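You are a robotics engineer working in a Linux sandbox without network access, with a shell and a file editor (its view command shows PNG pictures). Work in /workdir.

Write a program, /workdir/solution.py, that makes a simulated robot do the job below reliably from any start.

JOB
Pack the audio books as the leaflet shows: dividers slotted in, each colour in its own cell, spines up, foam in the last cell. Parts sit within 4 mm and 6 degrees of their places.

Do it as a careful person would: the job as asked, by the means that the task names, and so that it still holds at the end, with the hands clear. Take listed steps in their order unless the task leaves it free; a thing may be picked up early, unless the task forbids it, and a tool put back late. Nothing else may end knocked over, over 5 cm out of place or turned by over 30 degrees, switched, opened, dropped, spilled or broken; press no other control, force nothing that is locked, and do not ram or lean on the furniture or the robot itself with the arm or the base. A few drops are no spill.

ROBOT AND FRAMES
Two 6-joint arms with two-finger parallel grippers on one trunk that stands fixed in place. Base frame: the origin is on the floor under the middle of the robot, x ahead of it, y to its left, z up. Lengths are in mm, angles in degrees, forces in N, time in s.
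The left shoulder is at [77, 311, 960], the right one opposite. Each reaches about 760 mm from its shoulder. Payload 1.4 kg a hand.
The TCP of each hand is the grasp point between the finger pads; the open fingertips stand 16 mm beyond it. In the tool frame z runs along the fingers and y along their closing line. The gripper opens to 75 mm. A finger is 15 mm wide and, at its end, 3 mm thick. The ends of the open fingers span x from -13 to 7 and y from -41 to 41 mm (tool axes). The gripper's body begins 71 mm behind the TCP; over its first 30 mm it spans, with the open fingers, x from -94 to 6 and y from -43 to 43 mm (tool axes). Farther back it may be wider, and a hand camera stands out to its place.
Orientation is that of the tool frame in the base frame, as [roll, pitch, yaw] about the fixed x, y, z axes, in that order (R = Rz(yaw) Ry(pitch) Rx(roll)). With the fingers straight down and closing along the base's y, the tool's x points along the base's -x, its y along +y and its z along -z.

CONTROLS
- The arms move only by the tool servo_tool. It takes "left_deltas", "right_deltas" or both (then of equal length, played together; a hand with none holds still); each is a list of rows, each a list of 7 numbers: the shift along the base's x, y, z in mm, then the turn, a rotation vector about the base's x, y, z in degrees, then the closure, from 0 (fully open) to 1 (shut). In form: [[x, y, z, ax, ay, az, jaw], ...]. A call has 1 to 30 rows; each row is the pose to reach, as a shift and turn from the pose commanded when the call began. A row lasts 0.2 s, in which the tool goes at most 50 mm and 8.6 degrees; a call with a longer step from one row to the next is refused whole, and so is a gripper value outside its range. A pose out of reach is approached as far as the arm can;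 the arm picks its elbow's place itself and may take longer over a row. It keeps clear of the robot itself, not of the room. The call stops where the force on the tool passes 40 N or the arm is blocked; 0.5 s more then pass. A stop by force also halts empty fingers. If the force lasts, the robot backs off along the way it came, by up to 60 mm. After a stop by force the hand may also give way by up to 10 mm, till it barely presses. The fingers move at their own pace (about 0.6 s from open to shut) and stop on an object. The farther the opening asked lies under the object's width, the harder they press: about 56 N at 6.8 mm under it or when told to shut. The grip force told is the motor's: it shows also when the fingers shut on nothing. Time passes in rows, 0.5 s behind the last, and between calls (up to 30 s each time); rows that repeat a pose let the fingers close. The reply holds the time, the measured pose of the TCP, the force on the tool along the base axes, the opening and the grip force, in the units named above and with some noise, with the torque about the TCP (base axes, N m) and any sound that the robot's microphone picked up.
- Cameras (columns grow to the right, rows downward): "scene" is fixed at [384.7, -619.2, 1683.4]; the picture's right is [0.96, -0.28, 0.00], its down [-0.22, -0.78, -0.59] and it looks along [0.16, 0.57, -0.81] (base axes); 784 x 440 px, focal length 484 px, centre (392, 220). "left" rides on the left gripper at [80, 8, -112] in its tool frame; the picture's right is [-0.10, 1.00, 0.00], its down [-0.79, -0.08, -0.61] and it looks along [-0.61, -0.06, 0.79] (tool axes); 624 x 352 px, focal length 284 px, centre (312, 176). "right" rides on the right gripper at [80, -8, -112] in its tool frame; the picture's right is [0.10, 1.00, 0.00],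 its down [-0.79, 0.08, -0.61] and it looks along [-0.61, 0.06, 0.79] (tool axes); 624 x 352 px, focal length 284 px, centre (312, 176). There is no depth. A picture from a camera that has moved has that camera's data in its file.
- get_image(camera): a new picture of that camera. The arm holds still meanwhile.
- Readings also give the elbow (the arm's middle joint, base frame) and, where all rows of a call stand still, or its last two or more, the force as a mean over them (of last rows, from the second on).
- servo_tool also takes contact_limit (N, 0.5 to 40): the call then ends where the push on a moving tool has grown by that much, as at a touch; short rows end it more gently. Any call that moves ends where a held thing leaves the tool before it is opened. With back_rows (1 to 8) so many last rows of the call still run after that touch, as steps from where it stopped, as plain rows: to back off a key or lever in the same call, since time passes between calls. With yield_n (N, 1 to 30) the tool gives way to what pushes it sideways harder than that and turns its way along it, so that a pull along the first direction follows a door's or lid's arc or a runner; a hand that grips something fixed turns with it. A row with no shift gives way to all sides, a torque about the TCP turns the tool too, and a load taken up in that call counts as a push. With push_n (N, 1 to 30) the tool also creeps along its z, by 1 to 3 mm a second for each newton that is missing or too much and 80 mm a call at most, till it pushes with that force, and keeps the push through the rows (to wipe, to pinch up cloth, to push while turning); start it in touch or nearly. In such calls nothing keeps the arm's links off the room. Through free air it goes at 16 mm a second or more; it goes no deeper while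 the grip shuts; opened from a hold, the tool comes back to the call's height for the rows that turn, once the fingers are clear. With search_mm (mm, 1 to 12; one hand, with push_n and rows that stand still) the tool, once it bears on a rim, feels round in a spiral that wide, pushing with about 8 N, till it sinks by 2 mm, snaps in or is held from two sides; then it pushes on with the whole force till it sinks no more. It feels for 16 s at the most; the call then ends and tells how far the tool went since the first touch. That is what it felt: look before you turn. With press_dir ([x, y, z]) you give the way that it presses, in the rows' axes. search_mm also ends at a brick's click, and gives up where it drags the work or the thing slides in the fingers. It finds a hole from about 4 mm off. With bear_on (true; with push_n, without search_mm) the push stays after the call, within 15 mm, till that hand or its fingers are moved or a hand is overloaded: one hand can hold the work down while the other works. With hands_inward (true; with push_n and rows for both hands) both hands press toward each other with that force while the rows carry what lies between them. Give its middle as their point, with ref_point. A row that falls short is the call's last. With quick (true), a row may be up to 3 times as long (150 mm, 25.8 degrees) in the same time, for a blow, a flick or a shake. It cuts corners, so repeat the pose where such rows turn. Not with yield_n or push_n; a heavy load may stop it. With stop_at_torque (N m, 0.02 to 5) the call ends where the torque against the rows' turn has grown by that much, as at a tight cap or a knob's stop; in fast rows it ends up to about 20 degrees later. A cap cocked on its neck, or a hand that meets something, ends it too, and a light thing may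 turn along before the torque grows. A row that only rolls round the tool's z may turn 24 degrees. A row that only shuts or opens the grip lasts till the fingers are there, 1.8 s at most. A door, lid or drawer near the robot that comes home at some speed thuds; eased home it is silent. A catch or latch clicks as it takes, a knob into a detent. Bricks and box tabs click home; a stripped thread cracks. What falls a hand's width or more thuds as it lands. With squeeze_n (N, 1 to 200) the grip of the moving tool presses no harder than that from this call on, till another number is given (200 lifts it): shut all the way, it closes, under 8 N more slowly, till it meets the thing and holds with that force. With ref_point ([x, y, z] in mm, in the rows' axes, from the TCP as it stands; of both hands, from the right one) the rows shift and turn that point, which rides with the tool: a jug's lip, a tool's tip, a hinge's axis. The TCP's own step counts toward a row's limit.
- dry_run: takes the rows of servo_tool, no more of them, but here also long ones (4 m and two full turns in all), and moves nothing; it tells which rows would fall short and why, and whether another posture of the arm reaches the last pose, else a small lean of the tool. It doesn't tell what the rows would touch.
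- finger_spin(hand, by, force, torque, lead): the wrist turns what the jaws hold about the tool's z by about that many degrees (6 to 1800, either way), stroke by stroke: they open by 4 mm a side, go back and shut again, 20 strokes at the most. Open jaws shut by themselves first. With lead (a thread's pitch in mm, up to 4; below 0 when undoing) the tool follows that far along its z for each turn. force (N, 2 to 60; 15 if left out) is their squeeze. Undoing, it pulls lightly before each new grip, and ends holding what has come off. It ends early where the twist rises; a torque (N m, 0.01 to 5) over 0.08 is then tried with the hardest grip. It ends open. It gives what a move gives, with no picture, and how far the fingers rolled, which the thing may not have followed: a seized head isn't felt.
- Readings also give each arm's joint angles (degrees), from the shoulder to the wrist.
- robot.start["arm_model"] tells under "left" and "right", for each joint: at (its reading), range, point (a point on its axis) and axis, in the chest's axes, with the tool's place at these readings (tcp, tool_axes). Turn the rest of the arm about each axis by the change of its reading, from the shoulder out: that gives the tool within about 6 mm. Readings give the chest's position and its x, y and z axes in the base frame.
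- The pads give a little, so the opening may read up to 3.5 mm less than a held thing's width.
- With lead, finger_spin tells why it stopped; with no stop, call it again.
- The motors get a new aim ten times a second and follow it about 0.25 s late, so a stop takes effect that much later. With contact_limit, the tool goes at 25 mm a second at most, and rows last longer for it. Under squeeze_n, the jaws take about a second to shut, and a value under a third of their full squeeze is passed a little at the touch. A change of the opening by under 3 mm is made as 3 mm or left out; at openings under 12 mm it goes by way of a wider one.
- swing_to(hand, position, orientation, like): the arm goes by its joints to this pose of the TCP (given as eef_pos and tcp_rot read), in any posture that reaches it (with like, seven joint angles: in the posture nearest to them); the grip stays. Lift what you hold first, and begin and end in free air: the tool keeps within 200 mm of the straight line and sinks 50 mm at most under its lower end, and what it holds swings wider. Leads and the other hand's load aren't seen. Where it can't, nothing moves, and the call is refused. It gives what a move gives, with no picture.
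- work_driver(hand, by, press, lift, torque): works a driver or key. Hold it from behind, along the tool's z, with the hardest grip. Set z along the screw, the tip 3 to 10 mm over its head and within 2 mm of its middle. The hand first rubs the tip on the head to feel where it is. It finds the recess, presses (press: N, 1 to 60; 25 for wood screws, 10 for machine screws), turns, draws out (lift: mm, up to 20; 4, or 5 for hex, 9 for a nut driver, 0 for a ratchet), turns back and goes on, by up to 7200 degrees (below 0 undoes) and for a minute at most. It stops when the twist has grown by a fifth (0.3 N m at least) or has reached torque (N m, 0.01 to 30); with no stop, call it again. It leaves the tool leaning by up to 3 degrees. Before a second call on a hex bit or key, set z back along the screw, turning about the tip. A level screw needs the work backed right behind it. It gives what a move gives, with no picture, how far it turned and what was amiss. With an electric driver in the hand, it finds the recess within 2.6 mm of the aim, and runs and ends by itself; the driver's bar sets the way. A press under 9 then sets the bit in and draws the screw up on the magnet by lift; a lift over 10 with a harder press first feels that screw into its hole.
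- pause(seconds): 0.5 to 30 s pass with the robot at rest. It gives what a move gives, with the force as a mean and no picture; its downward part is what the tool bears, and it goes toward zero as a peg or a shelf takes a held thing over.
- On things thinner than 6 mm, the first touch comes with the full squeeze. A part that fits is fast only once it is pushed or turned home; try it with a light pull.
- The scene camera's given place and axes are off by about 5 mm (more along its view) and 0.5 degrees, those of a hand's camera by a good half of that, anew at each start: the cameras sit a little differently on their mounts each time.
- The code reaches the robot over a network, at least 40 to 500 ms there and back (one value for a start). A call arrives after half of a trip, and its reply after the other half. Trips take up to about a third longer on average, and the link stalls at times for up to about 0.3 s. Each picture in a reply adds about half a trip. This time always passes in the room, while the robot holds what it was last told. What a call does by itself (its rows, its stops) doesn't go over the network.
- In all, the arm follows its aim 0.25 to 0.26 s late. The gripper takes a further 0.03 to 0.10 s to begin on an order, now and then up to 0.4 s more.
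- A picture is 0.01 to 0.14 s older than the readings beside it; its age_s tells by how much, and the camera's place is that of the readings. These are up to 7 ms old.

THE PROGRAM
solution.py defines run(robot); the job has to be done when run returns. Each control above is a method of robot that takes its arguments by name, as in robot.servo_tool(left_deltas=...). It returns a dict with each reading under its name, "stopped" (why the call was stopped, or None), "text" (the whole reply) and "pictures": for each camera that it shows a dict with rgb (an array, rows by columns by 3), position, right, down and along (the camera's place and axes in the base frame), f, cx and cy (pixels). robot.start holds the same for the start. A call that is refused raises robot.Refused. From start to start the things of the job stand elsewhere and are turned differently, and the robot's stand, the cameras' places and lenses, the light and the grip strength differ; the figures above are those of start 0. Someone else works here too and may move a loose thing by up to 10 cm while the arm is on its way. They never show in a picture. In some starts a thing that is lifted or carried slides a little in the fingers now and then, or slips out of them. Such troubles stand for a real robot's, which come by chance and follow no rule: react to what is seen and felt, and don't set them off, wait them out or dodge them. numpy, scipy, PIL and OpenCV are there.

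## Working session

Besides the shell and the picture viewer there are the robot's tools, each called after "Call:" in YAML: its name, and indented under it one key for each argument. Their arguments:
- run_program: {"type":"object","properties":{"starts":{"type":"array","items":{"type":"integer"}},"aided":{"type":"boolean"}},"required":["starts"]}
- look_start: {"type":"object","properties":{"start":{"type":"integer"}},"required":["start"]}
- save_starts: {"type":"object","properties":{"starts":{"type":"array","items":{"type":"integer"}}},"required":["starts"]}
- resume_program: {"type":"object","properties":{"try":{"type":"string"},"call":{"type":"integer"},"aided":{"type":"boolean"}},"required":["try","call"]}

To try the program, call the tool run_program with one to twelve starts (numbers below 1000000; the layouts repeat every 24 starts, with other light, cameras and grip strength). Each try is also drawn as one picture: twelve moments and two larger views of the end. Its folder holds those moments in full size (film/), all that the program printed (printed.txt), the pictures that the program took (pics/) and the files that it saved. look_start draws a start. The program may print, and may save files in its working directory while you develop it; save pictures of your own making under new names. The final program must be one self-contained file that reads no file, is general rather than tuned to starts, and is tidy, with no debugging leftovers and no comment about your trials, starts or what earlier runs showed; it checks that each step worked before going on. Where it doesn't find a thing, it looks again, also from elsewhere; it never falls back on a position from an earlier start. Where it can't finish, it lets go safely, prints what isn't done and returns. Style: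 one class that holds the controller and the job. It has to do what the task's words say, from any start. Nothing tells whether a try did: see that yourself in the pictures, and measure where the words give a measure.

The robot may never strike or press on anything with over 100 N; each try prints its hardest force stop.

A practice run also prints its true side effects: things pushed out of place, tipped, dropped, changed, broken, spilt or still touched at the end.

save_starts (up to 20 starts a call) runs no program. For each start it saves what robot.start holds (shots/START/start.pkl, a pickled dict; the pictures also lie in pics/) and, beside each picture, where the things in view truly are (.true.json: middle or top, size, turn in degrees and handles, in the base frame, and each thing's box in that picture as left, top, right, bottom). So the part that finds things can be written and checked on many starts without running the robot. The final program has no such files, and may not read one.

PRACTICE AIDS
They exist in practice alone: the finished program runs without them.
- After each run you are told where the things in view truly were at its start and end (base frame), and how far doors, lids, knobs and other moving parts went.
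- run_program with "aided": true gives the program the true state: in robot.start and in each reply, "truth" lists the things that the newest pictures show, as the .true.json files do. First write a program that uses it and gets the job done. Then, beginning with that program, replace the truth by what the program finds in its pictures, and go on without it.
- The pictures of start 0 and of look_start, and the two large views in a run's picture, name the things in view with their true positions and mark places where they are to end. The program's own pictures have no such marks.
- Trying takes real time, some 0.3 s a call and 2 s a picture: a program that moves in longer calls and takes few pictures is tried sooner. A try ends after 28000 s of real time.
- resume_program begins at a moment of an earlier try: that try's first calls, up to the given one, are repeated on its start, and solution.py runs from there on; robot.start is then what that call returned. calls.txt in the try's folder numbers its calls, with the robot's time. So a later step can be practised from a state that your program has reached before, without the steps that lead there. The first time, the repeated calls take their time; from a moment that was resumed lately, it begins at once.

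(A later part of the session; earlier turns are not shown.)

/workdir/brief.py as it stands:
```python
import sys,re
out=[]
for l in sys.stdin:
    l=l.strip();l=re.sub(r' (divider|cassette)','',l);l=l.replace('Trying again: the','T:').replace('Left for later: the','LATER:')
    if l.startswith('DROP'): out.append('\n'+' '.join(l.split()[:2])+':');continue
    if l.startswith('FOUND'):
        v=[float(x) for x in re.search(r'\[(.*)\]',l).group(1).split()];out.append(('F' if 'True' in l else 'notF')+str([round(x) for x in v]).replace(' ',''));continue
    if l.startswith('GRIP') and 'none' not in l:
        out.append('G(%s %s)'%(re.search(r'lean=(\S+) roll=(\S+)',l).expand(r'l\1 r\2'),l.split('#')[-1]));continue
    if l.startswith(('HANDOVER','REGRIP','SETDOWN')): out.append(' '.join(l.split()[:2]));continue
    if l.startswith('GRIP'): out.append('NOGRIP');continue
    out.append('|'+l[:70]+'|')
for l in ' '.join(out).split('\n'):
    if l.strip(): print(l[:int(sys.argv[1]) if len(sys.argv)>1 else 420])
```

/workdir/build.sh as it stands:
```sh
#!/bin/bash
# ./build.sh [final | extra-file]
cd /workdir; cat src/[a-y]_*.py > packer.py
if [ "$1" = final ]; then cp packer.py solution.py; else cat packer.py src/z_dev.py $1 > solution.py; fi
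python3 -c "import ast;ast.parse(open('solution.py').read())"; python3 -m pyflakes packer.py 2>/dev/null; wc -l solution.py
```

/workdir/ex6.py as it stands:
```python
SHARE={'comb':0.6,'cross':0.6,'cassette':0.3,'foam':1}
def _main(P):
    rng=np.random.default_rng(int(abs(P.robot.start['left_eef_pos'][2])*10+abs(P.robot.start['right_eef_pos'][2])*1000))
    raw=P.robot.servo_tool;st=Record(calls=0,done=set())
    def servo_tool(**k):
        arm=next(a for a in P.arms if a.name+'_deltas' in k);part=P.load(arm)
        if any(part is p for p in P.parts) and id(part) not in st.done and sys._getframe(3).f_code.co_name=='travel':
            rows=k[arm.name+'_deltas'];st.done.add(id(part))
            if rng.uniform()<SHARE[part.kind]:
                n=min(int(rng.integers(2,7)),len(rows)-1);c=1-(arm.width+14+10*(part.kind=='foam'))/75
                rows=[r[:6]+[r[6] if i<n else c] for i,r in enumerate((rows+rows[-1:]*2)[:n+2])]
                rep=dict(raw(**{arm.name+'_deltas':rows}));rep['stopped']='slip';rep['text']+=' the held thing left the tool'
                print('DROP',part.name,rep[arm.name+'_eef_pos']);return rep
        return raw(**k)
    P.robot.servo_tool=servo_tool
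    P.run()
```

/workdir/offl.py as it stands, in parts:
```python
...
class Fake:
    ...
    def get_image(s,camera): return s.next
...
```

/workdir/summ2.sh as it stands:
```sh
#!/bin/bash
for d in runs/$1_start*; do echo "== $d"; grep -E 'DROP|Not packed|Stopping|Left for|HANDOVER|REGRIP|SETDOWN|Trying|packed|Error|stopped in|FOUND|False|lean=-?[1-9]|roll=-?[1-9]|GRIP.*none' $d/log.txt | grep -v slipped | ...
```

Call:
run_program:
  starts: [210,211,212,213,214,215]
  aided: true

```text
start 210: the program ran to its end; ended at 1128 s after 539 calls; force stops 0; side effects: none; picture: runs/027_start210/film.png
truly, at the start (base frame, mm): cassette box middle [599.0, 6.0, 768.0], turned -100.0 degrees; comb divider middle [445.0, 392.0, 770.0], turned 0.0 degrees; cross divider middle [445.0, 432.0, 770.0], turned 0.0 degrees; cross divider middle [445.0, -332.0, 770.0], turned 0.0 degrees; cross divider middle [445.0, -372.0, 770.0], turned 0.0 degrees; boxed cassette middle [379.0, -205.0, 781.0], turned -90.0 degrees; boxed cassette middle [511.0, 345.0, 781.0], turned -90.0 degrees; boxed cassette middle [511.0, -285.0, 781.0], turned -90.0 degrees; boxed cassette middle [511.0, 305.0, 781.0], turned -90.0 degrees; boxed cassette middle [379.0, -245.0, 781.0], turned -90.0 degrees; boxed cassette middle [379.0, 345.0, 781.0], turned -90.0 degrees; boxed cassette middle [379.0, -285.0, 781.0], turned -90.0 degrees; boxed cassette middle [511.0, 265.0, 781.0], turned -90.0 degrees; boxed cassette middle [379.0, 305.0, 781.0], turned -90.0 degrees; boxed cassette middle [511.0, -205.0, 781.0], turned -90.0 degrees; boxed cassette middle [379.0, -165.0, 781.0], turned -90.0 degrees
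truly, at the end (base frame, mm): cassette box middle [417.0, -2.0, 768.0], turned -91.0 degrees; comb divider middle [418.0, -1.0, 773.0], turned -91.0 degrees; cross divider middle [417.0, -3.0, 773.0], turned -1.0 degrees; cross divider middle [417.0, -43.0, 773.0], turned -1.0 degrees; boxed cassette middle [475.0, 68.0, 784.0], turned -91.0 degrees; boxed cassette middle [476.0, 48.0, 784.0], turned -91.0 degrees; boxed cassette middle [476.0, 26.0, 784.0], turned -90.0 degrees; boxed cassette middle [476.0, 7.0, 784.0], turned -91.0 degrees; boxed cassette middle [476.0, -14.0, 784.0], turned -91.0 degrees; boxed cassette middle [475.0, -34.0, 784.0], turned -91.0 degrees; boxed cassette middle [474.0, -55.0, 784.0], turned -91.0 degrees; boxed cassette middle [475.0, -73.0, 784.0], turned -90.0 degrees; boxed cassette middle [360.0, 50.0, 784.0], turned -91.0 degrees; boxed cassette middle [360.0, 67.0, 784.0], turned -91.0 degrees; boxed cassette middle [360.0, 8.0, 784.0], turned -91.0 degrees; boxed cassette middle [360.0, 27.0, 784.0], turned -91.0 degrees

start 211: the program ran to its end; ended at 1188 s after 525 calls; force stops 0; side effects: none; picture: runs/027_start211/film.png
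truly, at the start (base frame, mm): cassette box middle [598.0, 53.0, 768.0], turned 79.0 degrees; comb divider middle [445.0, 442.0, 770.0], turned 0.0 degrees; cross divider middle [445.0, 482.0, 770.0], turned 0.0 degrees; cross divider middle [445.0, -282.0, 770.0], turned 0.0 degrees; cross divider middle [445.0, -322.0, 770.0], turned 0.0 degrees; boxed cassette middle [379.0, -155.0, 781.0], turned -90.0 degrees; boxed cassette middle [511.0, 395.0, 781.0], turned -90.0 degrees; boxed cassette middle [511.0, -235.0, 781.0], turned -90.0 degrees; boxed cassette middle [511.0, 355.0, 781.0], turned -90.0 degrees; boxed cassette middle [379.0, -195.0, 781.0], turned -90.0 degrees; boxed cassette middle [379.0, 395.0, 781.0], turned -90.0 degrees; boxed cassette middle [379.0, -235.0, 781.0], turned -90.0 degrees; boxed cassette middle [511.0, 315.0, 781.0], turned -90.0 degrees; boxed cassette middle [379.0, 355.0, 781.0], turned -90.0 degrees; boxed cassette middle [511.0, -155.0, 781.0], turned -90.0 degrees; boxed cassette middle [379.0, -115.0, 781.0], turned -90.0 degrees
truly, at the end (base frame, mm): cassette box middle [419.0, 21.0, 768.0], turned 91.0 degrees; comb divider middle [418.0, 21.0, 773.0], turned -89.0 degrees; cross divider middle [418.0, 22.0, 773.0], turned 1.0 degrees; boxed cassette middle [363.0, -51.0, 784.0], turned -89.0 degrees; boxed cassette middle [361.0, -33.0, 784.0], turned -88.0 degrees; boxed cassette middle [361.0, -10.0, 784.0], turned -88.0 degrees; boxed cassette middle [360.0, 10.0, 784.0], turned -89.0 degrees; boxed cassette middle [361.0, 32.0, 784.0], turned -89.0 degrees; boxed cassette middle [359.0, 50.0, 784.0], turned -88.0 degrees; boxed cassette middle [360.0, 72.0, 784.0], turned -89.0 degrees; boxed cassette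 middle [358.0, 91.0, 784.0], turned -89.0 degrees; boxed cassette middle [477.0, -30.0, 784.0], turned -89.0 degrees; boxed cassette middle [476.0, -47.0, 784.0], turned -89.0 degrees; boxed cassette middle [477.0, 7.0, 784.0], turned -89.0 degrees; boxed cassette middle [476.0, -10.0, 784.0], turned -89.0 degrees; boxed cassette middle [477.0, 54.0, 784.0], turned -89.0 degrees

start 212: the program ran to its end; ended at 1278 s after 590 calls; force stops 0; side effects: none; picture: runs/027_start212/film.png
truly, at the start (base frame, mm): cassette box middle [611.0, 52.0, 768.0], turned -90.0 degrees; comb divider middle [495.0, 442.0, 770.0], turned 0.0 degrees; cross divider middle [495.0, 482.0, 770.0], turned 0.0 degrees; cross divider middle [495.0, -282.0, 770.0], turned 0.0 degrees; cross divider middle [495.0, -322.0, 770.0], turned 0.0 degrees; boxed cassette middle [429.0, -155.0, 781.0], turned -90.0 degrees; boxed cassette middle [561.0, 395.0, 781.0], turned -90.0 degrees; boxed cassette middle [561.0, -235.0, 781.0], turned -90.0 degrees; boxed cassette middle [561.0, 355.0, 781.0], turned -90.0 degrees; boxed cassette middle [429.0, -195.0, 781.0], turned -90.0 degrees; boxed cassette middle [429.0, 395.0, 781.0], turned -90.0 degrees; boxed cassette middle [429.0, -235.0, 781.0], turned -90.0 degrees; boxed cassette middle [561.0, 315.0, 781.0], turned -90.0 degrees; boxed cassette middle [429.0, 355.0, 781.0], turned -90.0 degrees; boxed cassette middle [561.0, -155.0, 781.0], turned -90.0 degrees; boxed cassette middle [429.0, -115.0, 781.0], turned -90.0 degrees
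truly, at the end (base frame, mm): cassette box middle [450.0, 20.0, 768.0], turned -89.0 degrees; comb divider middle [452.0, 20.0, 773.0], turned -89.0 degrees; cross divider middle [451.0, 19.0, 773.0], turned 1.0 degrees; cross divider middle [452.0, -22.0, 773.0], turned 1.0 degrees; boxed cassette middle [508.0, 90.0, 784.0], turned -90.0 degrees; boxed cassette middle [508.0, 72.0, 784.0], turned -90.0 degrees; boxed cassette middle [507.0, 48.0, 784.0], turned -90.0 degrees; boxed cassette middle [509.0, 30.0, 784.0], turned -89.0 degrees; boxed cassette middle [509.0, 9.0, 784.0], turned -89.0 degrees; boxed cassette middle [508.0, -10.0, 784.0], turned -89.0 degrees; boxed cassette middle [510.0, -33.0, 784.0], turned -89.0 degrees; boxed cassette middle [509.0, -50.0, 784.0], turned -89.0 degrees; boxed cassette middle [393.0, 70.0, 784.0], turned -89.0 degrees; boxed cassette middle [391.0, 89.0, 784.0], turned -89.0 degrees; boxed cassette middle [394.0, 29.0, 784.0], turned -90.0 degrees; boxed cassette middle [392.0, 47.0, 784.0], turned -90.0 degrees

start 213: the program ran to its end; ended at 1298 s after 591 calls; force stops 0; side effects: none; picture: runs/027_start213/film.png
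truly, at the start (base frame, mm): cassette box middle [608.0, 68.0, 768.0], turned -168.0 degrees; comb divider middle [495.0, 442.0, 770.0], turned 0.0 degrees; cross divider middle [495.0, 482.0, 770.0], turned 0.0 degrees; cross divider middle [495.0, -282.0, 770.0], turned 0.0 degrees; cross divider middle [495.0, -322.0, 770.0], turned 0.0 degrees; boxed cassette middle [429.0, -155.0, 781.0], turned -90.0 degrees; boxed cassette middle [561.0, 395.0, 781.0], turned -90.0 degrees; boxed cassette middle [561.0, -235.0, 781.0], turned -90.0 degrees; boxed cassette middle [561.0, 355.0, 781.0], turned -90.0 degrees; boxed cassette middle [429.0, -195.0, 781.0], turned -90.0 degrees; boxed cassette middle [429.0, 395.0, 781.0], turned -90.0 degrees; boxed cassette middle [429.0, -235.0, 781.0], turned -90.0 degrees; boxed cassette middle [561.0, 315.0, 781.0], turned -90.0 degrees; boxed cassette middle [429.0, 355.0, 781.0], turned -90.0 degrees; boxed cassette middle [561.0, -155.0, 781.0], turned -90.0 degrees; boxed cassette middle [429.0, -115.0, 781.0], turned -90.0 degrees
truly, at the end (base frame, mm): cassette box middle [445.0, 17.0, 768.0], turned -90.0 degrees; comb divider middle [447.0, 16.0, 773.0], turned -90.0 degrees; cross divider middle [445.0, 58.0, 773.0], turned 0.0 degrees; cross divider middle [445.0, 16.0, 773.0], turned 0.0 degrees; cross divider middle [446.0, -24.0, 773.0], turned 0.0 degrees; boxed cassette middle [503.0, 84.0, 784.0], turned -90.0 degrees; boxed cassette middle [504.0, 67.0, 784.0], turned -90.0 degrees; boxed cassette middle [504.0, 46.0, 784.0], turned -90.0 degrees; boxed cassette middle [503.0, 29.0, 784.0], turned -90.0 degrees; boxed cassette middle [504.0, 5.0, 784.0], turned -90.0 degrees; boxed cassette middle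 [504.0, -14.0, 784.0], turned -90.0 degrees; boxed cassette middle [504.0, -36.0, 784.0], turned -90.0 degrees; boxed cassette middle [503.0, -54.0, 784.0], turned -90.0 degrees; boxed cassette middle [390.0, 70.0, 784.0], turned -90.0 degrees; boxed cassette middle [388.0, 87.0, 784.0], turned -90.0 degrees; boxed cassette middle [387.0, 26.0, 784.0], turned -90.0 degrees

start 214: the program ran to its end; ended at 1129 s after 593 calls; force stops 0; side effects: none; picture: runs/027_start214/film.png
truly, at the start (base frame, mm): cassette box middle [601.0, 18.0, 768.0], turned -109.0 degrees; comb divider middle [495.0, 392.0, 770.0], turned 0.0 degrees; cross divider middle [495.0, 432.0, 770.0], turned 0.0 degrees; cross divider middle [495.0, -332.0, 770.0], turned 0.0 degrees; cross divider middle [495.0, -372.0, 770.0], turned 0.0 degrees; boxed cassette middle [429.0, -205.0, 781.0], turned -90.0 degrees; boxed cassette middle [561.0, 345.0, 781.0], turned -90.0 degrees; boxed cassette middle [561.0, -285.0, 781.0], turned -90.0 degrees; boxed cassette middle [561.0, 305.0, 781.0], turned -90.0 degrees; boxed cassette middle [429.0, -245.0, 781.0], turned -90.0 degrees; boxed cassette middle [429.0, 345.0, 781.0], turned -90.0 degrees; boxed cassette middle [429.0, -285.0, 781.0], turned -90.0 degrees; boxed cassette middle [561.0, 265.0, 781.0], turned -90.0 degrees; boxed cassette middle [429.0, 305.0, 781.0], turned -90.0 degrees; boxed cassette middle [561.0, -205.0, 781.0], turned -90.0 degrees; boxed cassette middle [429.0, -165.0, 781.0], turned -90.0 degrees
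truly, at the end (base frame, mm): cassette box middle [451.0, 5.0, 768.0], turned -91.0 degrees; comb divider middle [452.0, 5.0, 773.0], turned -90.0 degrees; cross divider middle [451.0, 4.0, 773.0], turned -1.0 degrees; cross divider middle [450.0, -37.0, 773.0], turned -1.0 degrees; boxed cassette middle [510.0, 74.0, 784.0], turned -91.0 degrees; boxed cassette middle [511.0, 55.0, 784.0], turned -91.0 degrees; boxed cassette middle [508.0, 32.0, 784.0], turned -90.0 degrees; boxed cassette middle [510.0, 14.0, 784.0], turned -91.0 degrees; boxed cassette middle [510.0, -7.0, 784.0], turned -90.0 degrees; boxed cassette middle [509.0, -27.0, 784.0], turned -90.0 degrees; boxed cassette middle [510.0, -48.0, 784.0], turned -90.0 degrees; boxed cassette middle [508.0, -66.0, 784.0], turned -91.0 degrees; boxed cassette middle [395.0, 56.0, 784.0], turned -91.0 degrees; boxed cassette middle [394.0, 74.0, 784.0], turned -90.0 degrees; boxed cassette middle [395.0, 15.0, 784.0], turned -91.0 degrees; boxed cassette middle [394.0, 34.0, 784.0], turned -91.0 degrees

start 215: the program ran to its end; ended at 1231 s after 624 calls; force stops 0; side effects: none; picture: runs/027_start215/film.png
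truly, at the start (base frame, mm): cassette box middle [671.0, 73.0, 768.0], turned -77.0 degrees; comb divider middle [495.0, 442.0, 770.0], turned 0.0 degrees; cross divider middle [495.0, 482.0, 770.0], turned 0.0 degrees; cross divider middle [495.0, -282.0, 770.0], turned 0.0 degrees; cross divider middle [495.0, -322.0, 770.0], turned 0.0 degrees; boxed cassette middle [429.0, -155.0, 781.0], turned -90.0 degrees; boxed cassette middle [561.0, 395.0, 781.0], turned -90.0 degrees; boxed cassette middle [561.0, -235.0, 781.0], turned -90.0 degrees; boxed cassette middle [561.0, 355.0, 781.0], turned -90.0 degrees; boxed cassette middle [429.0, -195.0, 781.0], turned -90.0 degrees; boxed cassette middle [429.0, 395.0, 781.0], turned -90.0 degrees; boxed cassette middle [429.0, -235.0, 781.0], turned -90.0 degrees; boxed cassette middle [561.0, 315.0, 781.0], turned -90.0 degrees; boxed cassette middle [429.0, 355.0, 781.0], turned -90.0 degrees; boxed cassette middle [561.0, -155.0, 781.0], turned -90.0 degrees; boxed cassette middle [429.0, -115.0, 781.0], turned -90.0 degrees
truly, at the end (base frame, mm): cassette box middle [455.0, 22.0, 768.0], turned -88.0 degrees; comb divider middle [456.0, 22.0, 773.0], turned -89.0 degrees; cross divider middle [455.0, 21.0, 773.0], turned 2.0 degrees; cross divider middle [457.0, -20.0, 773.0], turned 2.0 degrees; boxed cassette middle [512.0, 95.0, 784.0], turned -88.0 degrees; boxed cassette middle [511.0, 74.0, 784.0], turned -89.0 degrees; boxed cassette middle [511.0, 52.0, 784.0], turned -89.0 degrees; boxed cassette middle [513.0, 35.0, 784.0], turned -89.0 degrees; boxed cassette middle [513.0, 11.0, 784.0], turned -89.0 degrees; boxed cassette middle [514.0, -8.0, 784.0], turned -88.0 degrees; boxed cassette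 middle [514.0, -30.0, 784.0], turned -88.0 degrees; boxed cassette middle [513.0, -47.0, 784.0], turned -88.0 degrees; boxed cassette middle [397.0, 71.0, 784.0], turned -89.0 degrees; boxed cassette middle [398.0, 90.0, 784.0], turned -89.0 degrees; boxed cassette middle [396.0, 30.0, 784.0], turned -88.0 degrees; boxed cassette middle [396.0, 49.0, 784.0], turned -88.0 degrees
```

```bash
cd /workdir && ./summ2.sh 027
```

```text
== runs/027_start210
|The box is packed.|
== runs/027_start211
|The box is packed.|
== runs/027_start212
|T: cross isn't where it was| F[496,484,748,3,0,0] G(l-30 r0 541) SETDOWN foam |The box is packed.|
== runs/027_start213
|T: fingers don't get down to the comb| F[496,455,749,17,0,0] G(l-22 r0 546) SETDOWN foam |The box is packed.|
== runs/027_start214
|T: red caught on the rim| |!! call 326 612.9 stopped in row 6 (left hand): the held thing left th| F[551,261,746,0,0,0] |!! call 469 889.0 stopped in row 7 (right hand): the held thing left t| F[557,-249,745,0,0,0] |The box is packed.|
== runs/027_start215
G(l-30 r0 536) |T: fingers missed the foam| F[721,277,740,0,0,107] G(l-38 r0 556) |!! call 564 1071.2 stopped in row 2 (left hand): the held thing left t| |T: left hand ran into something| F[752,284,740,0,0,107] G(l38 r0 576) SETDOWN foam |The box is packed.|
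```

```bash
cd /workdir && sed -i "s/sys._getframe(3).f_code.co_name=='travel'/sys._getframe(4).f_code.co_name=='travel'/" ex6.py && ./build.sh ex6.py
```

```text
2147 solution.py
```

Call:
run_program:
  starts: [216,217,218,220,221]
  aided: true

```text
start 216: the program ran to its end; ended at 1208 s after 400 calls; force stops 0; side effects: none; picture: runs/028_start216/film.png
truly, at the start (base frame, mm): cassette box middle [622.0, 27.0, 768.0], turned -96.0 degrees; comb divider middle [445.0, 392.0, 770.0], turned 0.0 degrees; cross divider middle [445.0, 432.0, 770.0], turned 0.0 degrees; cross divider middle [445.0, -332.0, 770.0], turned 0.0 degrees; cross divider middle [445.0, -372.0, 770.0], turned 0.0 degrees; boxed cassette middle [379.0, -205.0, 781.0], turned -90.0 degrees; boxed cassette middle [511.0, 345.0, 781.0], turned -90.0 degrees; boxed cassette middle [511.0, -285.0, 781.0], turned -90.0 degrees; boxed cassette middle [511.0, 305.0, 781.0], turned -90.0 degrees; boxed cassette middle [379.0, -245.0, 781.0], turned -90.0 degrees; boxed cassette middle [379.0, 345.0, 781.0], turned -90.0 degrees; boxed cassette middle [379.0, -285.0, 781.0], turned -90.0 degrees; boxed cassette middle [511.0, 265.0, 781.0], turned -90.0 degrees; boxed cassette middle [379.0, 305.0, 781.0], turned -90.0 degrees; boxed cassette middle [511.0, -205.0, 781.0], turned -90.0 degrees; boxed cassette middle [379.0, -165.0, 781.0], turned -90.0 degrees
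truly, at the end (base frame, mm): cassette box middle [420.0, -1.0, 768.0], turned -89.0 degrees; comb divider middle [421.0, 0.0, 773.0], turned -89.0 degrees; cross divider middle [420.0, 40.0, 773.0], turned 1.0 degrees; cross divider middle [447.0, -299.0, 770.0], turned 0.0 degrees; cross divider middle [422.0, -42.0, 773.0], turned 2.0 degrees; boxed cassette middle [379.0, -205.0, 781.0], turned -90.0 degrees; boxed cassette middle [511.0, 345.0, 781.0], turned -90.0 degrees; boxed cassette middle [511.0, -285.0, 781.0], turned -90.0 degrees; boxed cassette middle [511.0, 305.0, 781.0], turned -90.0 degrees; boxed cassette middle [379.0, -245.0, 781.0], turned -90.0 degrees; boxed cassette middle [359.0, 159.0, 775.0], turned -90.0 degrees; boxed cassette middle [379.0, -285.0, 781.0], turned -90.0 degrees; boxed cassette middle [511.0, 265.0, 781.0], turned -90.0 degrees; boxed cassette middle [379.0, 305.0, 781.0], turned -90.0 degrees; boxed cassette middle [511.0, -205.0, 781.0], turned -90.0 degrees; boxed cassette middle [379.0, -165.0, 781.0], turned -90.0 degrees

start 217: the program ran to its end; ended at 2808 s after 955 calls; force stops 0; side effects: none; picture: runs/028_start217/film.png
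truly, at the start (base frame, mm): cassette box middle [697.0, -3.0, 768.0], turned 92.0 degrees; comb divider middle [495.0, 392.0, 770.0], turned 0.0 degrees; cross divider middle [495.0, 432.0, 770.0], turned 0.0 degrees; cross divider middle [495.0, -332.0, 770.0], turned 0.0 degrees; cross divider middle [495.0, -372.0, 770.0], turned 0.0 degrees; boxed cassette middle [429.0, -205.0, 781.0], turned -90.0 degrees; boxed cassette middle [561.0, 345.0, 781.0], turned -90.0 degrees; boxed cassette middle [561.0, -285.0, 781.0], turned -90.0 degrees; boxed cassette middle [561.0, 305.0, 781.0], turned -90.0 degrees; boxed cassette middle [429.0, -245.0, 781.0], turned -90.0 degrees; boxed cassette middle [429.0, 345.0, 781.0], turned -90.0 degrees; boxed cassette middle [429.0, -285.0, 781.0], turned -90.0 degrees; boxed cassette middle [561.0, 265.0, 781.0], turned -90.0 degrees; boxed cassette middle [429.0, 305.0, 781.0], turned -90.0 degrees; boxed cassette middle [561.0, -205.0, 781.0], turned -90.0 degrees; boxed cassette middle [429.0, -165.0, 781.0], turned -90.0 degrees
truly, at the end (base frame, mm): cassette box middle [457.0, 8.0, 768.0], turned 91.0 degrees; comb divider middle [456.0, 8.0, 773.0], turned -89.0 degrees; cross divider middle [455.0, 50.0, 773.0], turned 1.0 degrees; cross divider middle [505.0, -217.0, 770.0], turned -1.0 degrees; cross divider middle [457.0, 8.0, 773.0], turned 1.0 degrees; boxed cassette middle [430.0, -202.0, 781.0], turned -91.0 degrees; boxed cassette middle [558.0, 324.0, 781.0], turned -87.0 degrees; boxed cassette middle [561.0, -283.0, 781.0], turned -91.0 degrees; boxed cassette middle [560.0, 285.0, 781.0], turned -87.0 degrees; boxed cassette middle [430.0, -241.0, 781.0], turned -91.0 degrees; boxed cassette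 middle [401.0, 250.0, 792.0], turned -87.0 degrees; boxed cassette middle [430.0, -281.0, 781.0], turned -91.0 degrees; boxed cassette middle [563.0, 244.0, 781.0], turned -87.0 degrees; boxed cassette middle [425.0, 140.0, 752.0], turned 93.0 degrees; boxed cassette middle [562.0, -203.0, 781.0], turned -91.0 degrees; boxed cassette middle [430.0, -162.0, 781.0], turned -91.0 degrees

start 218: the program ran to its end; ended at 2213 s after 914 calls; force stops 0; side effects: none; picture: runs/028_start218/film.png
truly, at the start (base frame, mm): cassette box middle [597.0, 65.0, 768.0], turned -87.0 degrees; comb divider middle [495.0, 441.0, 770.0], turned 0.0 degrees; cross divider middle [495.0, 481.0, 770.0], turned 0.0 degrees; cross divider middle [495.0, -282.0, 770.0], turned 0.0 degrees; cross divider middle [495.0, -322.0, 770.0], turned 0.0 degrees; boxed cassette middle [429.0, -155.0, 781.0], turned -90.0 degrees; boxed cassette middle [561.0, 394.0, 781.0], turned -90.0 degrees; boxed cassette middle [561.0, -235.0, 781.0], turned -90.0 degrees; boxed cassette middle [561.0, 354.0, 781.0], turned -90.0 degrees; boxed cassette middle [429.0, -195.0, 781.0], turned -90.0 degrees; boxed cassette middle [429.0, 394.0, 781.0], turned -90.0 degrees; boxed cassette middle [429.0, -235.0, 781.0], turned -90.0 degrees; boxed cassette middle [561.0, 314.0, 781.0], turned -90.0 degrees; boxed cassette middle [429.0, 354.0, 781.0], turned -90.0 degrees; boxed cassette middle [561.0, -155.0, 781.0], turned -90.0 degrees; boxed cassette middle [429.0, -115.0, 781.0], turned -90.0 degrees
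truly, at the end (base frame, mm): cassette box middle [451.0, 21.0, 768.0], turned -89.0 degrees; comb divider middle [452.0, 21.0, 773.0], turned -89.0 degrees; cross divider middle [450.0, 61.0, 773.0], turned 1.0 degrees; cross divider middle [452.0, 21.0, 773.0], turned 1.0 degrees; cross divider middle [451.0, -20.0, 773.0], turned 1.0 degrees; boxed cassette middle [507.0, 91.0, 784.0], turned -89.0 degrees; boxed cassette middle [507.0, 73.0, 784.0], turned -89.0 degrees; boxed cassette middle [510.0, 33.0, 784.0], turned -90.0 degrees; boxed cassette middle [505.0, 156.0, 748.0], turned 30.0 degrees; boxed cassette middle [510.0, 9.0, 784.0], turned -89.0 degrees; boxed cassette middle [510.0, -10.0, 784.0], turned -89.0 degrees; boxed cassette middle [509.0, -49.0, 784.0], turned -89.0 degrees; boxed cassette middle [770.0, 51.0, 748.0], turned -174.0 degrees; boxed cassette middle [394.0, 71.0, 784.0], turned -89.0 degrees; boxed cassette middle [393.0, 88.0, 784.0], turned -89.0 degrees; boxed cassette middle [395.0, 50.0, 784.0], turned -89.0 degrees

start 220: the program ran to its end; ended at 286 s after 119 calls; force stops 0; side effects: tapes cross1 is still touched; picture: runs/028_start220/film.png
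truly, at the start (base frame, mm): cassette box middle [619.0, 57.0, 768.0], turned -78.0 degrees; comb divider middle [445.0, 442.0, 770.0], turned 0.0 degrees; cross divider middle [445.0, 482.0, 770.0], turned 0.0 degrees; cross divider middle [445.0, -282.0, 770.0], turned 0.0 degrees; cross divider middle [445.0, -322.0, 770.0], turned 0.0 degrees; boxed cassette middle [379.0, -155.0, 781.0], turned -90.0 degrees; boxed cassette middle [511.0, 395.0, 781.0], turned -90.0 degrees; boxed cassette middle [511.0, -235.0, 781.0], turned -90.0 degrees; boxed cassette middle [511.0, 355.0, 781.0], turned -90.0 degrees; boxed cassette middle [379.0, -195.0, 781.0], turned -90.0 degrees; boxed cassette middle [379.0, 395.0, 781.0], turned -90.0 degrees; boxed cassette middle [379.0, -235.0, 781.0], turned -90.0 degrees; boxed cassette middle [511.0, 315.0, 781.0], turned -90.0 degrees; boxed cassette middle [379.0, 355.0, 781.0], turned -90.0 degrees; boxed cassette middle [511.0, -155.0, 781.0], turned -90.0 degrees; boxed cassette middle [379.0, -115.0, 781.0], turned -90.0 degrees
truly, at the end (base frame, mm): cassette box middle [408.0, 23.0, 768.0], turned -89.0 degrees; comb divider middle [409.0, 23.0, 773.0], turned -89.0 degrees; cross divider middle [406.0, 64.0, 773.0], turned 1.0 degrees; cross divider middle [438.0, -136.0, 883.0], turned 0.0 degrees; cross divider middle [445.0, -322.0, 770.0], turned 0.0 degrees; boxed cassette middle [379.0, -155.0, 781.0], turned -90.0 degrees; boxed cassette middle [511.0, 395.0, 781.0], turned -90.0 degrees; boxed cassette middle [511.0, -235.0, 781.0], turned -90.0 degrees; boxed cassette middle [511.0, 355.0, 781.0], turned -90.0 degrees; boxed cassette middle [379.0, -195.0, 781.0], turned -90.0 degrees; boxed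 cassette middle [379.0, 395.0, 781.0], turned -90.0 degrees; boxed cassette middle [511.0, 315.0, 781.0], turned -90.0 degrees; boxed cassette middle [379.0, 355.0, 781.0], turned -90.0 degrees; boxed cassette middle [511.0, -155.0, 781.0], turned -90.0 degrees; boxed cassette middle [379.0, -115.0, 781.0], turned -90.0 degrees; boxed cassette middle [511.0, -195.0, 781.0], turned -90.0 degrees

start 221: the program ran to its end; ended at 802 s after 372 calls; force stops 1, the hardest at 42 N; side effects: tapes filler on the floor; tapes comb is still touched; picture: runs/028_start221/film.png
truly, at the start (base frame, mm): cassette box middle [635.0, 63.0, 768.0], turned -108.0 degrees; comb divider middle [495.0, 442.0, 770.0], turned 0.0 degrees; cross divider middle [495.0, 482.0, 770.0], turned 0.0 degrees; cross divider middle [495.0, -282.0, 770.0], turned 0.0 degrees; cross divider middle [495.0, -322.0, 770.0], turned 0.0 degrees; boxed cassette middle [429.0, -155.0, 781.0], turned -90.0 degrees; boxed cassette middle [561.0, 395.0, 781.0], turned -90.0 degrees; boxed cassette middle [561.0, -235.0, 781.0], turned -90.0 degrees; boxed cassette middle [561.0, 355.0, 781.0], turned -90.0 degrees; boxed cassette middle [429.0, -195.0, 781.0], turned -90.0 degrees; boxed cassette middle [429.0, 395.0, 781.0], turned -90.0 degrees; boxed cassette middle [429.0, -235.0, 781.0], turned -90.0 degrees; boxed cassette middle [561.0, 315.0, 781.0], turned -90.0 degrees; boxed cassette middle [429.0, 355.0, 781.0], turned -90.0 degrees; boxed cassette middle [561.0, -155.0, 781.0], turned -90.0 degrees; boxed cassette middle [429.0, -115.0, 781.0], turned -90.0 degrees
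truly, at the end (base frame, mm): cassette box middle [416.0, 30.0, 768.0], turned -90.0 degrees; comb divider middle [316.0, 438.0, 950.0], turned 0.0 degrees; cross divider middle [570.0, 252.0, 770.0], turned -100.0 degrees; cross divider middle [456.0, -400.0, 770.0], turned 10.0 degrees; cross divider middle [462.0, -440.0, 770.0], turned 10.0 degrees; boxed cassette middle [372.0, -286.0, 781.0], turned -80.0 degrees; boxed cassette middle [473.0, 200.0, 781.0], turned 170.0 degrees; boxed cassette middle [513.0, -342.0, 781.0], turned -80.0 degrees; boxed cassette middle [434.0, 205.0, 781.0], turned 171.0 degrees; boxed cassette middle [377.0, -325.0, 781.0], turned -81.0 degrees; boxed cassette middle [493.0, 320.0, 781.0], turned 170.0 degrees; boxed cassette middle [384.0, -364.0, 781.0], turned -81.0 degrees; boxed cassette middle [395.0, 211.0, 781.0], turned 171.0 degrees; boxed cassette middle [452.0, 318.0, 781.0], turned 171.0 degrees; boxed cassette middle [500.0, -263.0, 781.0], turned -81.0 degrees; boxed cassette middle [366.0, -246.0, 781.0], turned -80.0 degrees
```

```bash
cd /workdir && ./summ2.sh 028
```

```text
== runs/028_start216
DROP cross: F[454,372,748,21,0,0] NOGRIP G(l0 r0 83) SETDOWN blue |T: cross can't be gripped where it is| F[456,374,747,23,0,0] G(l-12 r0 105) 
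DROP cross: notF[440,-307,757,-6,2,0] notF[437,-308,759,-6,1,0] F[508,507,765,34,-18,-84] |T: fingers missed the cross| notF[516,575,749,-26,-28,88] notF[538,517,747,30,-23,-72] F[513,476,757,-30,-25,87] |T: fingers missed the cross| F[509,594,761,-10,-41,104] |T: cross isn't where it was| notF[517,558,744,-29,-30,89] notF[515,568,746,-28,-33,89] F[516,532,751,-27,-25,87] |T: fingers missed the cross| notF[517,549,74
== runs/028_start217
DROP cross: F[497,363,750,15,1,0] NOGRIP G(l0 r0 82) 
DROP blue: notF[411,280,785,-22,-5,0] F[408,279,763,-18,-3,-1] |T: fingers don't get down to the blue| F[406,277,761,-18,-4,-1] |T: fingers don't get down to the blue| F[408,277,760,-18,-2,-3] |T: fingers don't get down to the blue| 
DROP cross: notF[482,-279,835,146,1,-1] F[468,-222,792,50,-1,0] G(l-22 r0 189) |T: fingers missed the cross| notF[481,-223,808,169,1,-2] notF[452,-323,818,-95,1,0] notF[489,326,810,179,5,-2] F[483,-380,748,-9,0,0] |T: cross isn't where it was| F[483,-380,747,-8,2,-1] |T: fingers missed the cross| F[495,-362,748,-3,0,-1] |T: fingers missed the cross| notF[494,-323,751,11,1,-1] F[501,-362,750,-3,0,-1] |T: fingers misse
DROP cross: F[453,180,743,13,0,0] |T: fingers missed the cross| notF[487,179,746,-16,-2,0] F[476,178,750,-8,4,0] |T: left hand doesn't get to its place| notF[491,180,747,-10,-2,0] F[494,178,744,-8,-2,0] G(l12 r0 828) |T: left hand doesn't get to its place| F[500,178,744,-12,2,0] |T: left hand doesn't get to its place| notF[519,177,745,-38,3,2] notF[487,211,786,-37,-2,0] F[494,315,796,18,-1,1] |T: fingers missed the c
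DROP green: F[411,191,749,93,4,5] NOGRIP |T: green can't be gripped where it is| G(l-12 r0 929) |T: fingers missed the cross| F[468,290,814,114,-6,6] G(l0 r-90 945) |!! call 951 2795.3 stopped in row 2 (left hand): the held thing left t| |LATER: left hand ran into something| |Stopping: a step of the leaflet can't be finished| |Not packed: purple, purple, white, green, yellow, blue, red, orange, r|
== runs/028_start218
DROP cross: F[494,354,759,7,1,-1] NOGRIP NOGRIP NOGRIP G(l-12 r0 83) 
DROP green: F[430,277,816,-1,0,2] SETDOWN green |T: cross can't be gripped where it is| notF[495,328,762,24,-2,1] F[495,347,766,-3,-2,0] |T: fingers missed the cross| F[455,346,914,-83,35,49] NOGRIP NOGRIP NOGRIP NOGRIP NOGRIP NOGRIP 
DROP yellow: F[498,196,748,88,6,7] NOGRIP |T: yellow can't be gripped where it is| NOGRIP NOGRIP NOGRIP NOGRIP NOGRIP SETDOWN red |T: cross can't be gripped where it is| notF[358,373,744,-4,5,-90] notF[319,335,749,-5,0,-90] F[490,348,813,179,0,0] G(l0 r180 195) |T: cross isn't where it was| F[478,311,833,-160,-1,-6] G(l0 r180 205) |T: fingers missed the cross| F[546,269,788,86,20,-16] G(l0 r-90 220) HANDOVER cross no
DROP blue: F[501,-130,755,-15,7,11] |T: blue caught on the rim| 
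DROP white: notF[511,-14,810,-94,0,0] F[789,82,748,87,-27,-27] NOGRIP |LATER: white can't be gripped where it is| |!! call 637 1549.4 stopped in row 7 (right hand): the held thing left | F[426,-110,746,0,0,0] 
DROP orange: F[392,54,749,0,0,1] 
DROP purple: F[385,210,757,-78,-65,60] G(l0 r-90 702) HANDOVER purple 
DROP purple: F[395,158,795,-127,2,126] NOGRIP |LATER: purple can't be gripped where it is| |T: left hand can't go where it should| |T: left hand can't go where it should| |T: left hand can't go where it should| |LATER: left hand can't go where it should| F[788,81,749,86,-27,-28] NOGRIP |LATER: white can't be gripped where it is| F[380,160,741,-7,3,-1] |T: fingers missed the purple| F[395,176,750,70,-70,-68] G(l0 r-90
== runs/028_start220
DROP cross: F[459,-133,747,-5,0,1] G(l0 r0 109) |T:re is no room to set the cross down| |T:re is no room to set the cross down| |T:re is no room to set the cross down| |T:re is no room to set the cross down| |T:re is no room to set the cross down| |T:re is no room to set the cross down| |T:re is no room to set the cross down| |T:re is no room to set the cross down| |LATER:re is no room to set the cross down| |T:re is
== runs/028_start221
|T: box isn't where it was| |T: left hand can't go where it should| |!! call 97 201.6 stopped in row 6 (right hand): the arm was blocked; t| |T: right hand ran into something| |!! call 119 243.3 stopped in row 1 (right hand): the arm was blocked; | |T: right hand ran into something| |T: comb has slid between the fingers| |!! call 145 287.6 stopped in row 3 (right hand): the force on the tool| |T: right hand ran into 
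```

```bash
cd /workdir && grep -v "^      try" runs/028_start221/log.txt | sed -n '1,62p' | cut -c1-150
```

```text
   place rack [480. 374.] 0 0.37
   place rack [ 484. -214.] 0 0.53
   place box [624.  64.] -18 0.98
   place foam [435. 225.] -10 0.85
      fit 1 view 1 scene rackx22 m=0.67 z=2.6
      fit 2 view 3 left rackx22 m=0.60 z=8.0
      fit 3 view 3 left crossx1 m=0.39 z=2.1
      fit 4 view 3 left crossx1 m=0.19 z=0.3
      fit 5 view 3 left crossx1 m=0.21 z=0.7
      fit 6 view 3 left crossx1 m=0.59 z=0.4
      fit 7 view 4 left rackx22 m=0.56 z=6.4
      fit 8 view 4 left crossx1 m=0.40 z=1.2
      fit 9 view 4 left crossx1 m=0.24 z=0.8
      fit 10 view 4 left crossx1 m=0.22 z=0.1
      fit 11 view 4 left crossx1 m=0.56 z=0.3
      fit 12 view 5 left rackx22 m=0.61 z=4.7
      fit 13 view 5 left crossx1 m=nan 
      fit 14 view 5 left crossx1 m=0.04 z=0.6
      fit 15 view 5 left crossx1 m=nan 
      fit 16 view 5 left crossx1 m=nan 
      fit 17 view 6 left rackx22 m=0.63 z=3.1
      fit 18 view 6 left crossx1 m=nan 
      fit 19 view 6 left crossx1 m=nan 
      fit 20 view 6 left crossx1 m=nan 
      fit 21 view 6 left crossx1 m=nan 
      fit 22 view 7 right rackx22 m=0.69 z=5.0
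      fit 23 view 7 right crossx1 m=0.48 z=1.1
      fit 24 view 7 right crossx1 m=0.84 z=0.4
      fit 25 view 7 right crossx1 m=0.35 z=0.3
      fit 26 view 7 right crossx1 m=0.75 z=0.3
      fit 27 view 8 right rackx22 m=0.73 z=5.4
      fit 28 view 8 right crossx1 m=0.43 z=0.5
      fit 29 view 8 right crossx1 m=0.80 z=0.6
      fit 30 view 8 right crossx1 m=0.30 z=0.7
      fit 31 view 8 right crossx1 m=0.68 z=0.5
      fit 32 view 9 right rackx22 m=0.74 z=5.7
      fit 33 view 9 right crossx1 m=nan 
      fit 34 view 9 right crossx1 m=0.92 z=1.0
      fit 35 view 9 right crossx1 m=nan 
      fit 36 view 9 right crossx1 m=nan 
      fit 37 view 10 right rackx22 m=0.70 z=3.9
      fit 38 view 10 right crossx1 m=nan 
      fit 39 view 10 right crossx1 m=nan 
      fit 40 view 10 right crossx1 m=nan 
      fit 41 view 10 right crossx1 m=nan 
SURVEY box [632.6  65.5 -17.7] foam [443.1 229.6  -6.2] 0.66 pur pur whi gre yel blu red com cro ora red gre blu ora whi yel cro cro foa
WALL left [-25.   85.3  49.9   0.  142.    0. ] 7/7 from [632.6  65.5 -17.7] #23
      fit 42 view 11 left boxx1 m=0.54 z=3.2
   closed 10.8
      fit 43 view 12 left boxx1 m=0.64 z=1.6
WALL left [-25.   85.3  50.    0.  170.    0. ] 2/2 from [448.5  29.6   1.8] #43
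      fit 44 view 13 left boxx1 m=0.54 z=3.1
   closed 10.8
      fit 45 view 14 left boxx1 m=0.63 z=0.9
      fit 46 view 15 left boxx1 m=0.70 z=1.9
LABEL -1 box [450.4  26.1   0.4] #59
GRIP comb divider left at=[-62.    0.   46.8] tilt=8 lean=0 roll=0 open=22 serves=True cost=8 #59
      fit 47 view 16 left rackx10 m=0.62 z=4.4
   closed 2.2
   glide [-53.4 430.   99.7] [113.1 428.1  86.8] #66
   !! call 67 145.1 heard: thud, thud [[449.4, 95.5, 868.2]]
      fit 48 view 17 right boxx1 m=0.26 z=2.3
```

View /workdir/runs/028_start221/film.png

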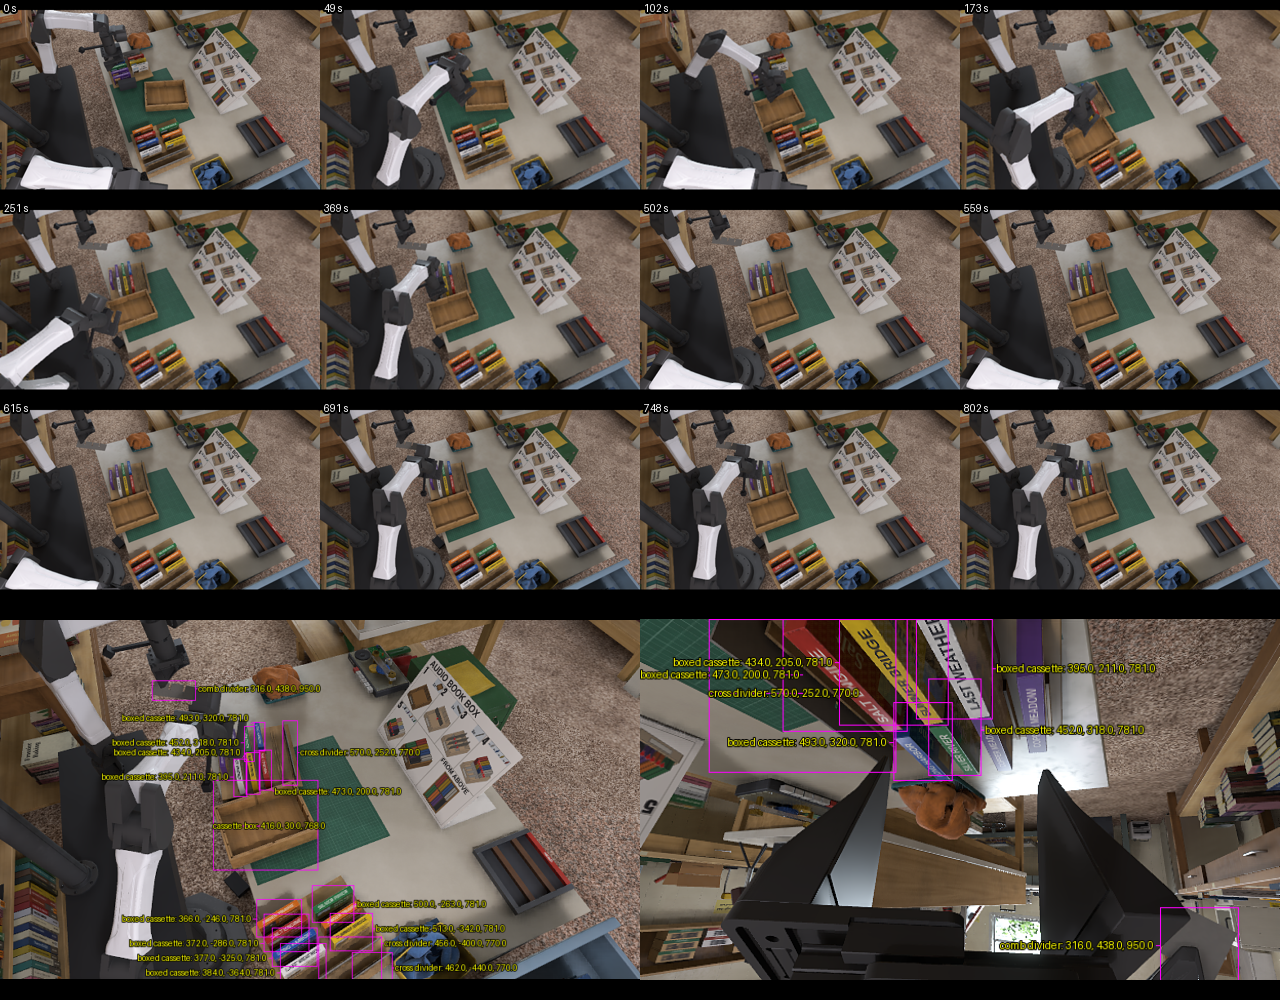

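```bash
cd /workdir && cat > an3.py <<'EOF'
import glob,re,numpy as np
rows=[]
for f in sorted(glob.glob('runs/02[4-9]_start*/log.txt')+glob.glob('runs/0[3-9]*_start*/log.txt')):
    L=[l for l in open(f) if not l.startswith('      fit')]
    for i,l in enumerate(L):
        if l.startswith('   closed') and i+1<len(L) and L[i+1].startswith('   glide'):
            g=[x for x in L[max(0,i-16):i] if x.startswith('GRIP')]
            if not g: continue
            v=[float(x) for x in re.findall(r'-?\d+\.?\d*',L[i+1].split('#')[0])]
            tr=[x for x in L[max(0,i-3):i] if 'try' in x]
            rows.append((g[-1].split()[1],f[5:17],float(l.split()[1]),v[2],v[5],tr[-1].strip()[:48] if tr else ''))
for kind in (('comb','cross'),('foam',),('red','green','blue','white','purple','yellow','orange')):
    r=[x for x in rows if x[0] in kind];z=np.array([x[3:5] for x in r]);print(kind[0],len(r),np.percentile(z,[1,5,50,95],axis=0).round().tolist(),np.percentile([x[2] for x in r],[5,50,95]))
    for x in sorted(r,key=lambda x:min(x[3:5]))[:7 if kind[0]=='comb' else 3]: print('  ',x)
EOF
python3 an3.py; grep -A8 "GRIP comb" runs/028_start221/log.txt | head -9 | cut -c1-140; sed -n 60,67p runs/028_start221/calls.txt | cut -c1-200
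```

```text
comb 140 [[111.0, 98.0], [121.0, 121.0], [122.0, 123.0], [125.0, 127.0]] [1.9 2.1 2.3]
   ('comb', '028_start221', 2.2, 99.7, 86.8, 'try [0.4 0.1 1.7 0.1 0.1 0. ] [-0.  -0.1  0.3 -0')
   ('cross', '026_start206', 2.9, 106.7, 92.1, 'try [ 0.2 -0.5  0.5 -0.1  0.3 -0.5] [ 0.2  0.6  ')
   ('cross', '028_start218', 47.0, 203.8, 106.9, 'try [ 0.  -1.  -0.6  0.1 -0.2 -0.1] [-0.1  0.3  ')
   ('cross', '028_start217', 33.3, 117.5, 120.6, 'try [-0.3  0.1  0.4  0.3  0.1  0.1] [ 0.   0.4 -')
   ('cross', '026_start205', 2.1, 120.7, 120.2, 'try [ 1.   1.1  1.7  0.6 -0.   0.2] [0. 0. 0. 0.')
   ('cross', '028_start220', 1.9, 121.4, 120.2, 'try [0.8 0.6 0.7 0.2 0.3 0. ] [-2.3 -0.5 -0.1 -0')
   ('cross', '026_start205', 2.1, 120.7, 120.4, 'try [-0.4  0.4 -0.  -0.1  0.1 -0.2] [0. 0. 0. 0.')
foam 28 [[103.0, 100.0], [106.0, 103.0], [123.0, 124.0], [134.0, 136.0]] [23.2   25.3   29.655]
   ('foam', '025_start108', 26.8, 102.0, 98.5, 'try [-2.5 -0.5 -1.5 -0.1 -0.6  0.1] [ 1.2 -0.6  ')
   ('foam', '027_start213', 24.1, 105.6, 102.7, 'try [-1.6 -0.8 -0.5 -0.1 -0.5  0.1] [ 3.1 -1.4 -')
   ('foam', '025_start117', 27.9, 106.9, 104.2, 'try [-1.1 -1.5 -2.5 -0.7  0.4 -0.4] [-3.8 -1.7  ')
red 319 [[109.0, 106.0], [112.0, 110.0], [121.0, 121.0], [124.0, 125.0]] [16.2 16.3 16.5]
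   ('green', '024_start101', 16.5, 104.0, 100.7, 'try [-0.2  0.6  3.2 -0.1 -0.5  0.2] [ 7.1  2.5  ')
   ('orange', '024_start100', 16.3, 106.5, 103.0, 'try [ 0.4 -0.6  2.5  0.1 -0.4  0.6] [ 3.8 -0.4  ')
   ('red', '028_start218', 16.3, 106.8, 104.5, 'try [ 1.   0.6  0.2 -0.  -0.2  0. ] [ 0.7  0.8  ')
GRIP comb divider left at=[-62.    0.   46.8] tilt=8 lean=0 roll=0 open=22 serves=True cost=8 #59
      fit 47 view 16 left rackx10 m=0.62 z=4.4
      try [0.4 0.1 1.7 0.1 0.1 0. ] [-0.  -0.1  0.3 -0.  -0.   0. ]
   closed 2.2
   glide [-53.4 430.   99.7] [113.1 428.1  86.8] #66
   !! call 67 145.1 heard: thud, thud [[449.4, 95.5, 868.2]]
      fit 48 view 17 right boxx1 m=0.26 z=2.3
      fit 49 view 17 right rackx21 m=0.18 z=3.0
      fit 50 view 17 right boxx1 m=0.25 z=2.8
60 125.6 s servo_tool
61 130.6 s servo_tool
62 130.7 s get_image
63 132.7 s servo_tool
64 134.7 s servo_tool
65 135.9 s servo_tool
66 139.5 s servo_tool
67 145.1 s servo_tool
```

```bash
cd /workdir && cat > solution.py <<'EOF'
import numpy as np,cv2
def run(robot):
    f=open('log.txt','w',buffering=1)
    def show(tag,r,pic=True):
        t=robot.get_image(camera='left')
        cv2.imwrite(f'{tag}.png',np.array(t['pictures']['left']['rgb'],np.uint8)[...,::-1])
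        tr=[(x.get('name','')[:5],x.get('middle'),x.get('turn',x.get('turned'))) for x in t.get('truth',[])][:4] if isinstance(t.get('truth'),list) else str(t.get('truth'))[:300]
        print(tag,r['left_eef_pos'],r['left_tcp_rot'],r['left_wrist_force'],r['left_moment'],r['left_gripper_width'],tr,file=f)
    show('a',robot.start)
    for k in range(6):
        r=robot.servo_tool(left_deltas=[[0,0,6,0,0,0,1],[0,0,12,0,0,0,1],[0,0,12,0,0,0,1],[0,0,12,0,0,0,1]])
        show(f'b{k}',r)
EOF
ls runs/028_start221 | grep -v -E '^(fit|view|search)'
```

```text
calls.txt
film
film.png
log.txt
pics
printed.txt
solution.py
```

Call:
resume_program:
  try: "028_start221"
  call: 65
  aided: true

```text
start 221: the program ran to its end; ended at 145 s after 13 calls; force stops 0; side effects: tapes comb is still touched; picture: runs/029_start221/film.png
truly, at the start (base frame, mm): cassette box middle [635.0, 63.0, 768.0], turned -108.0 degrees; comb divider middle [495.0, 442.0, 770.0], turned 0.0 degrees; cross divider middle [495.0, 482.0, 770.0], turned 0.0 degrees; cross divider middle [495.0, -282.0, 770.0], turned 0.0 degrees; cross divider middle [495.0, -322.0, 770.0], turned 0.0 degrees; boxed cassette middle [429.0, -155.0, 781.0], turned -90.0 degrees; boxed cassette middle [561.0, 395.0, 781.0], turned -90.0 degrees; boxed cassette middle [561.0, -235.0, 781.0], turned -90.0 degrees; boxed cassette middle [561.0, 355.0, 781.0], turned -90.0 degrees; boxed cassette middle [429.0, -195.0, 781.0], turned -90.0 degrees; boxed cassette middle [429.0, 395.0, 781.0], turned -90.0 degrees; boxed cassette middle [429.0, -235.0, 781.0], turned -90.0 degrees; boxed cassette middle [561.0, 315.0, 781.0], turned -90.0 degrees; boxed cassette middle [429.0, 355.0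, 781.0], turned -90.0 degrees; boxed cassette middle [561.0, -155.0, 781.0], turned -90.0 degrees; boxed cassette middle [429.0, -115.0, 781.0], turned -90.0 degrees
truly, at the end (base frame, mm): cassette box middle [455.0, 23.0, 768.0], turned -90.0 degrees; comb divider middle [478.0, 451.0, 797.0], turned 1.0 degrees; cross divider middle [478.0, 488.0, 798.0], turned 1.0 degrees; cross divider middle [495.0, -282.0, 770.0], turned 0.0 degrees; cross divider middle [495.0, -322.0, 770.0], turned 0.0 degrees; boxed cassette middle [429.0, -155.0, 781.0], turned -90.0 degrees; boxed cassette middle [545.0, 403.0, 797.0], turned -89.0 degrees; boxed cassette middle [561.0, -235.0, 781.0], turned -90.0 degrees; boxed cassette middle [546.0, 363.0, 794.0], turned -89.0 degrees; boxed cassette middle [429.0, -195.0, 781.0], turned -90.0 degrees; boxed cassette middle [414.0, 401.0, 809.0], turned -89.0 degrees; boxed cassette middle [429.0, -235.0, 781.0], turned -90.0 degrees; boxed cassette middle [546.0, 323.0, 791.0], turned -89.0 degrees; boxed cassette middle [414.0, 361.0, 806.0], turned -89.0 degrees; boxed cassette middle [561.0, -155.0, 781.0], turned -90.0 degrees; boxed cassette middle [429.0, -115.0, 781.0], turned -90.0 degrees
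```

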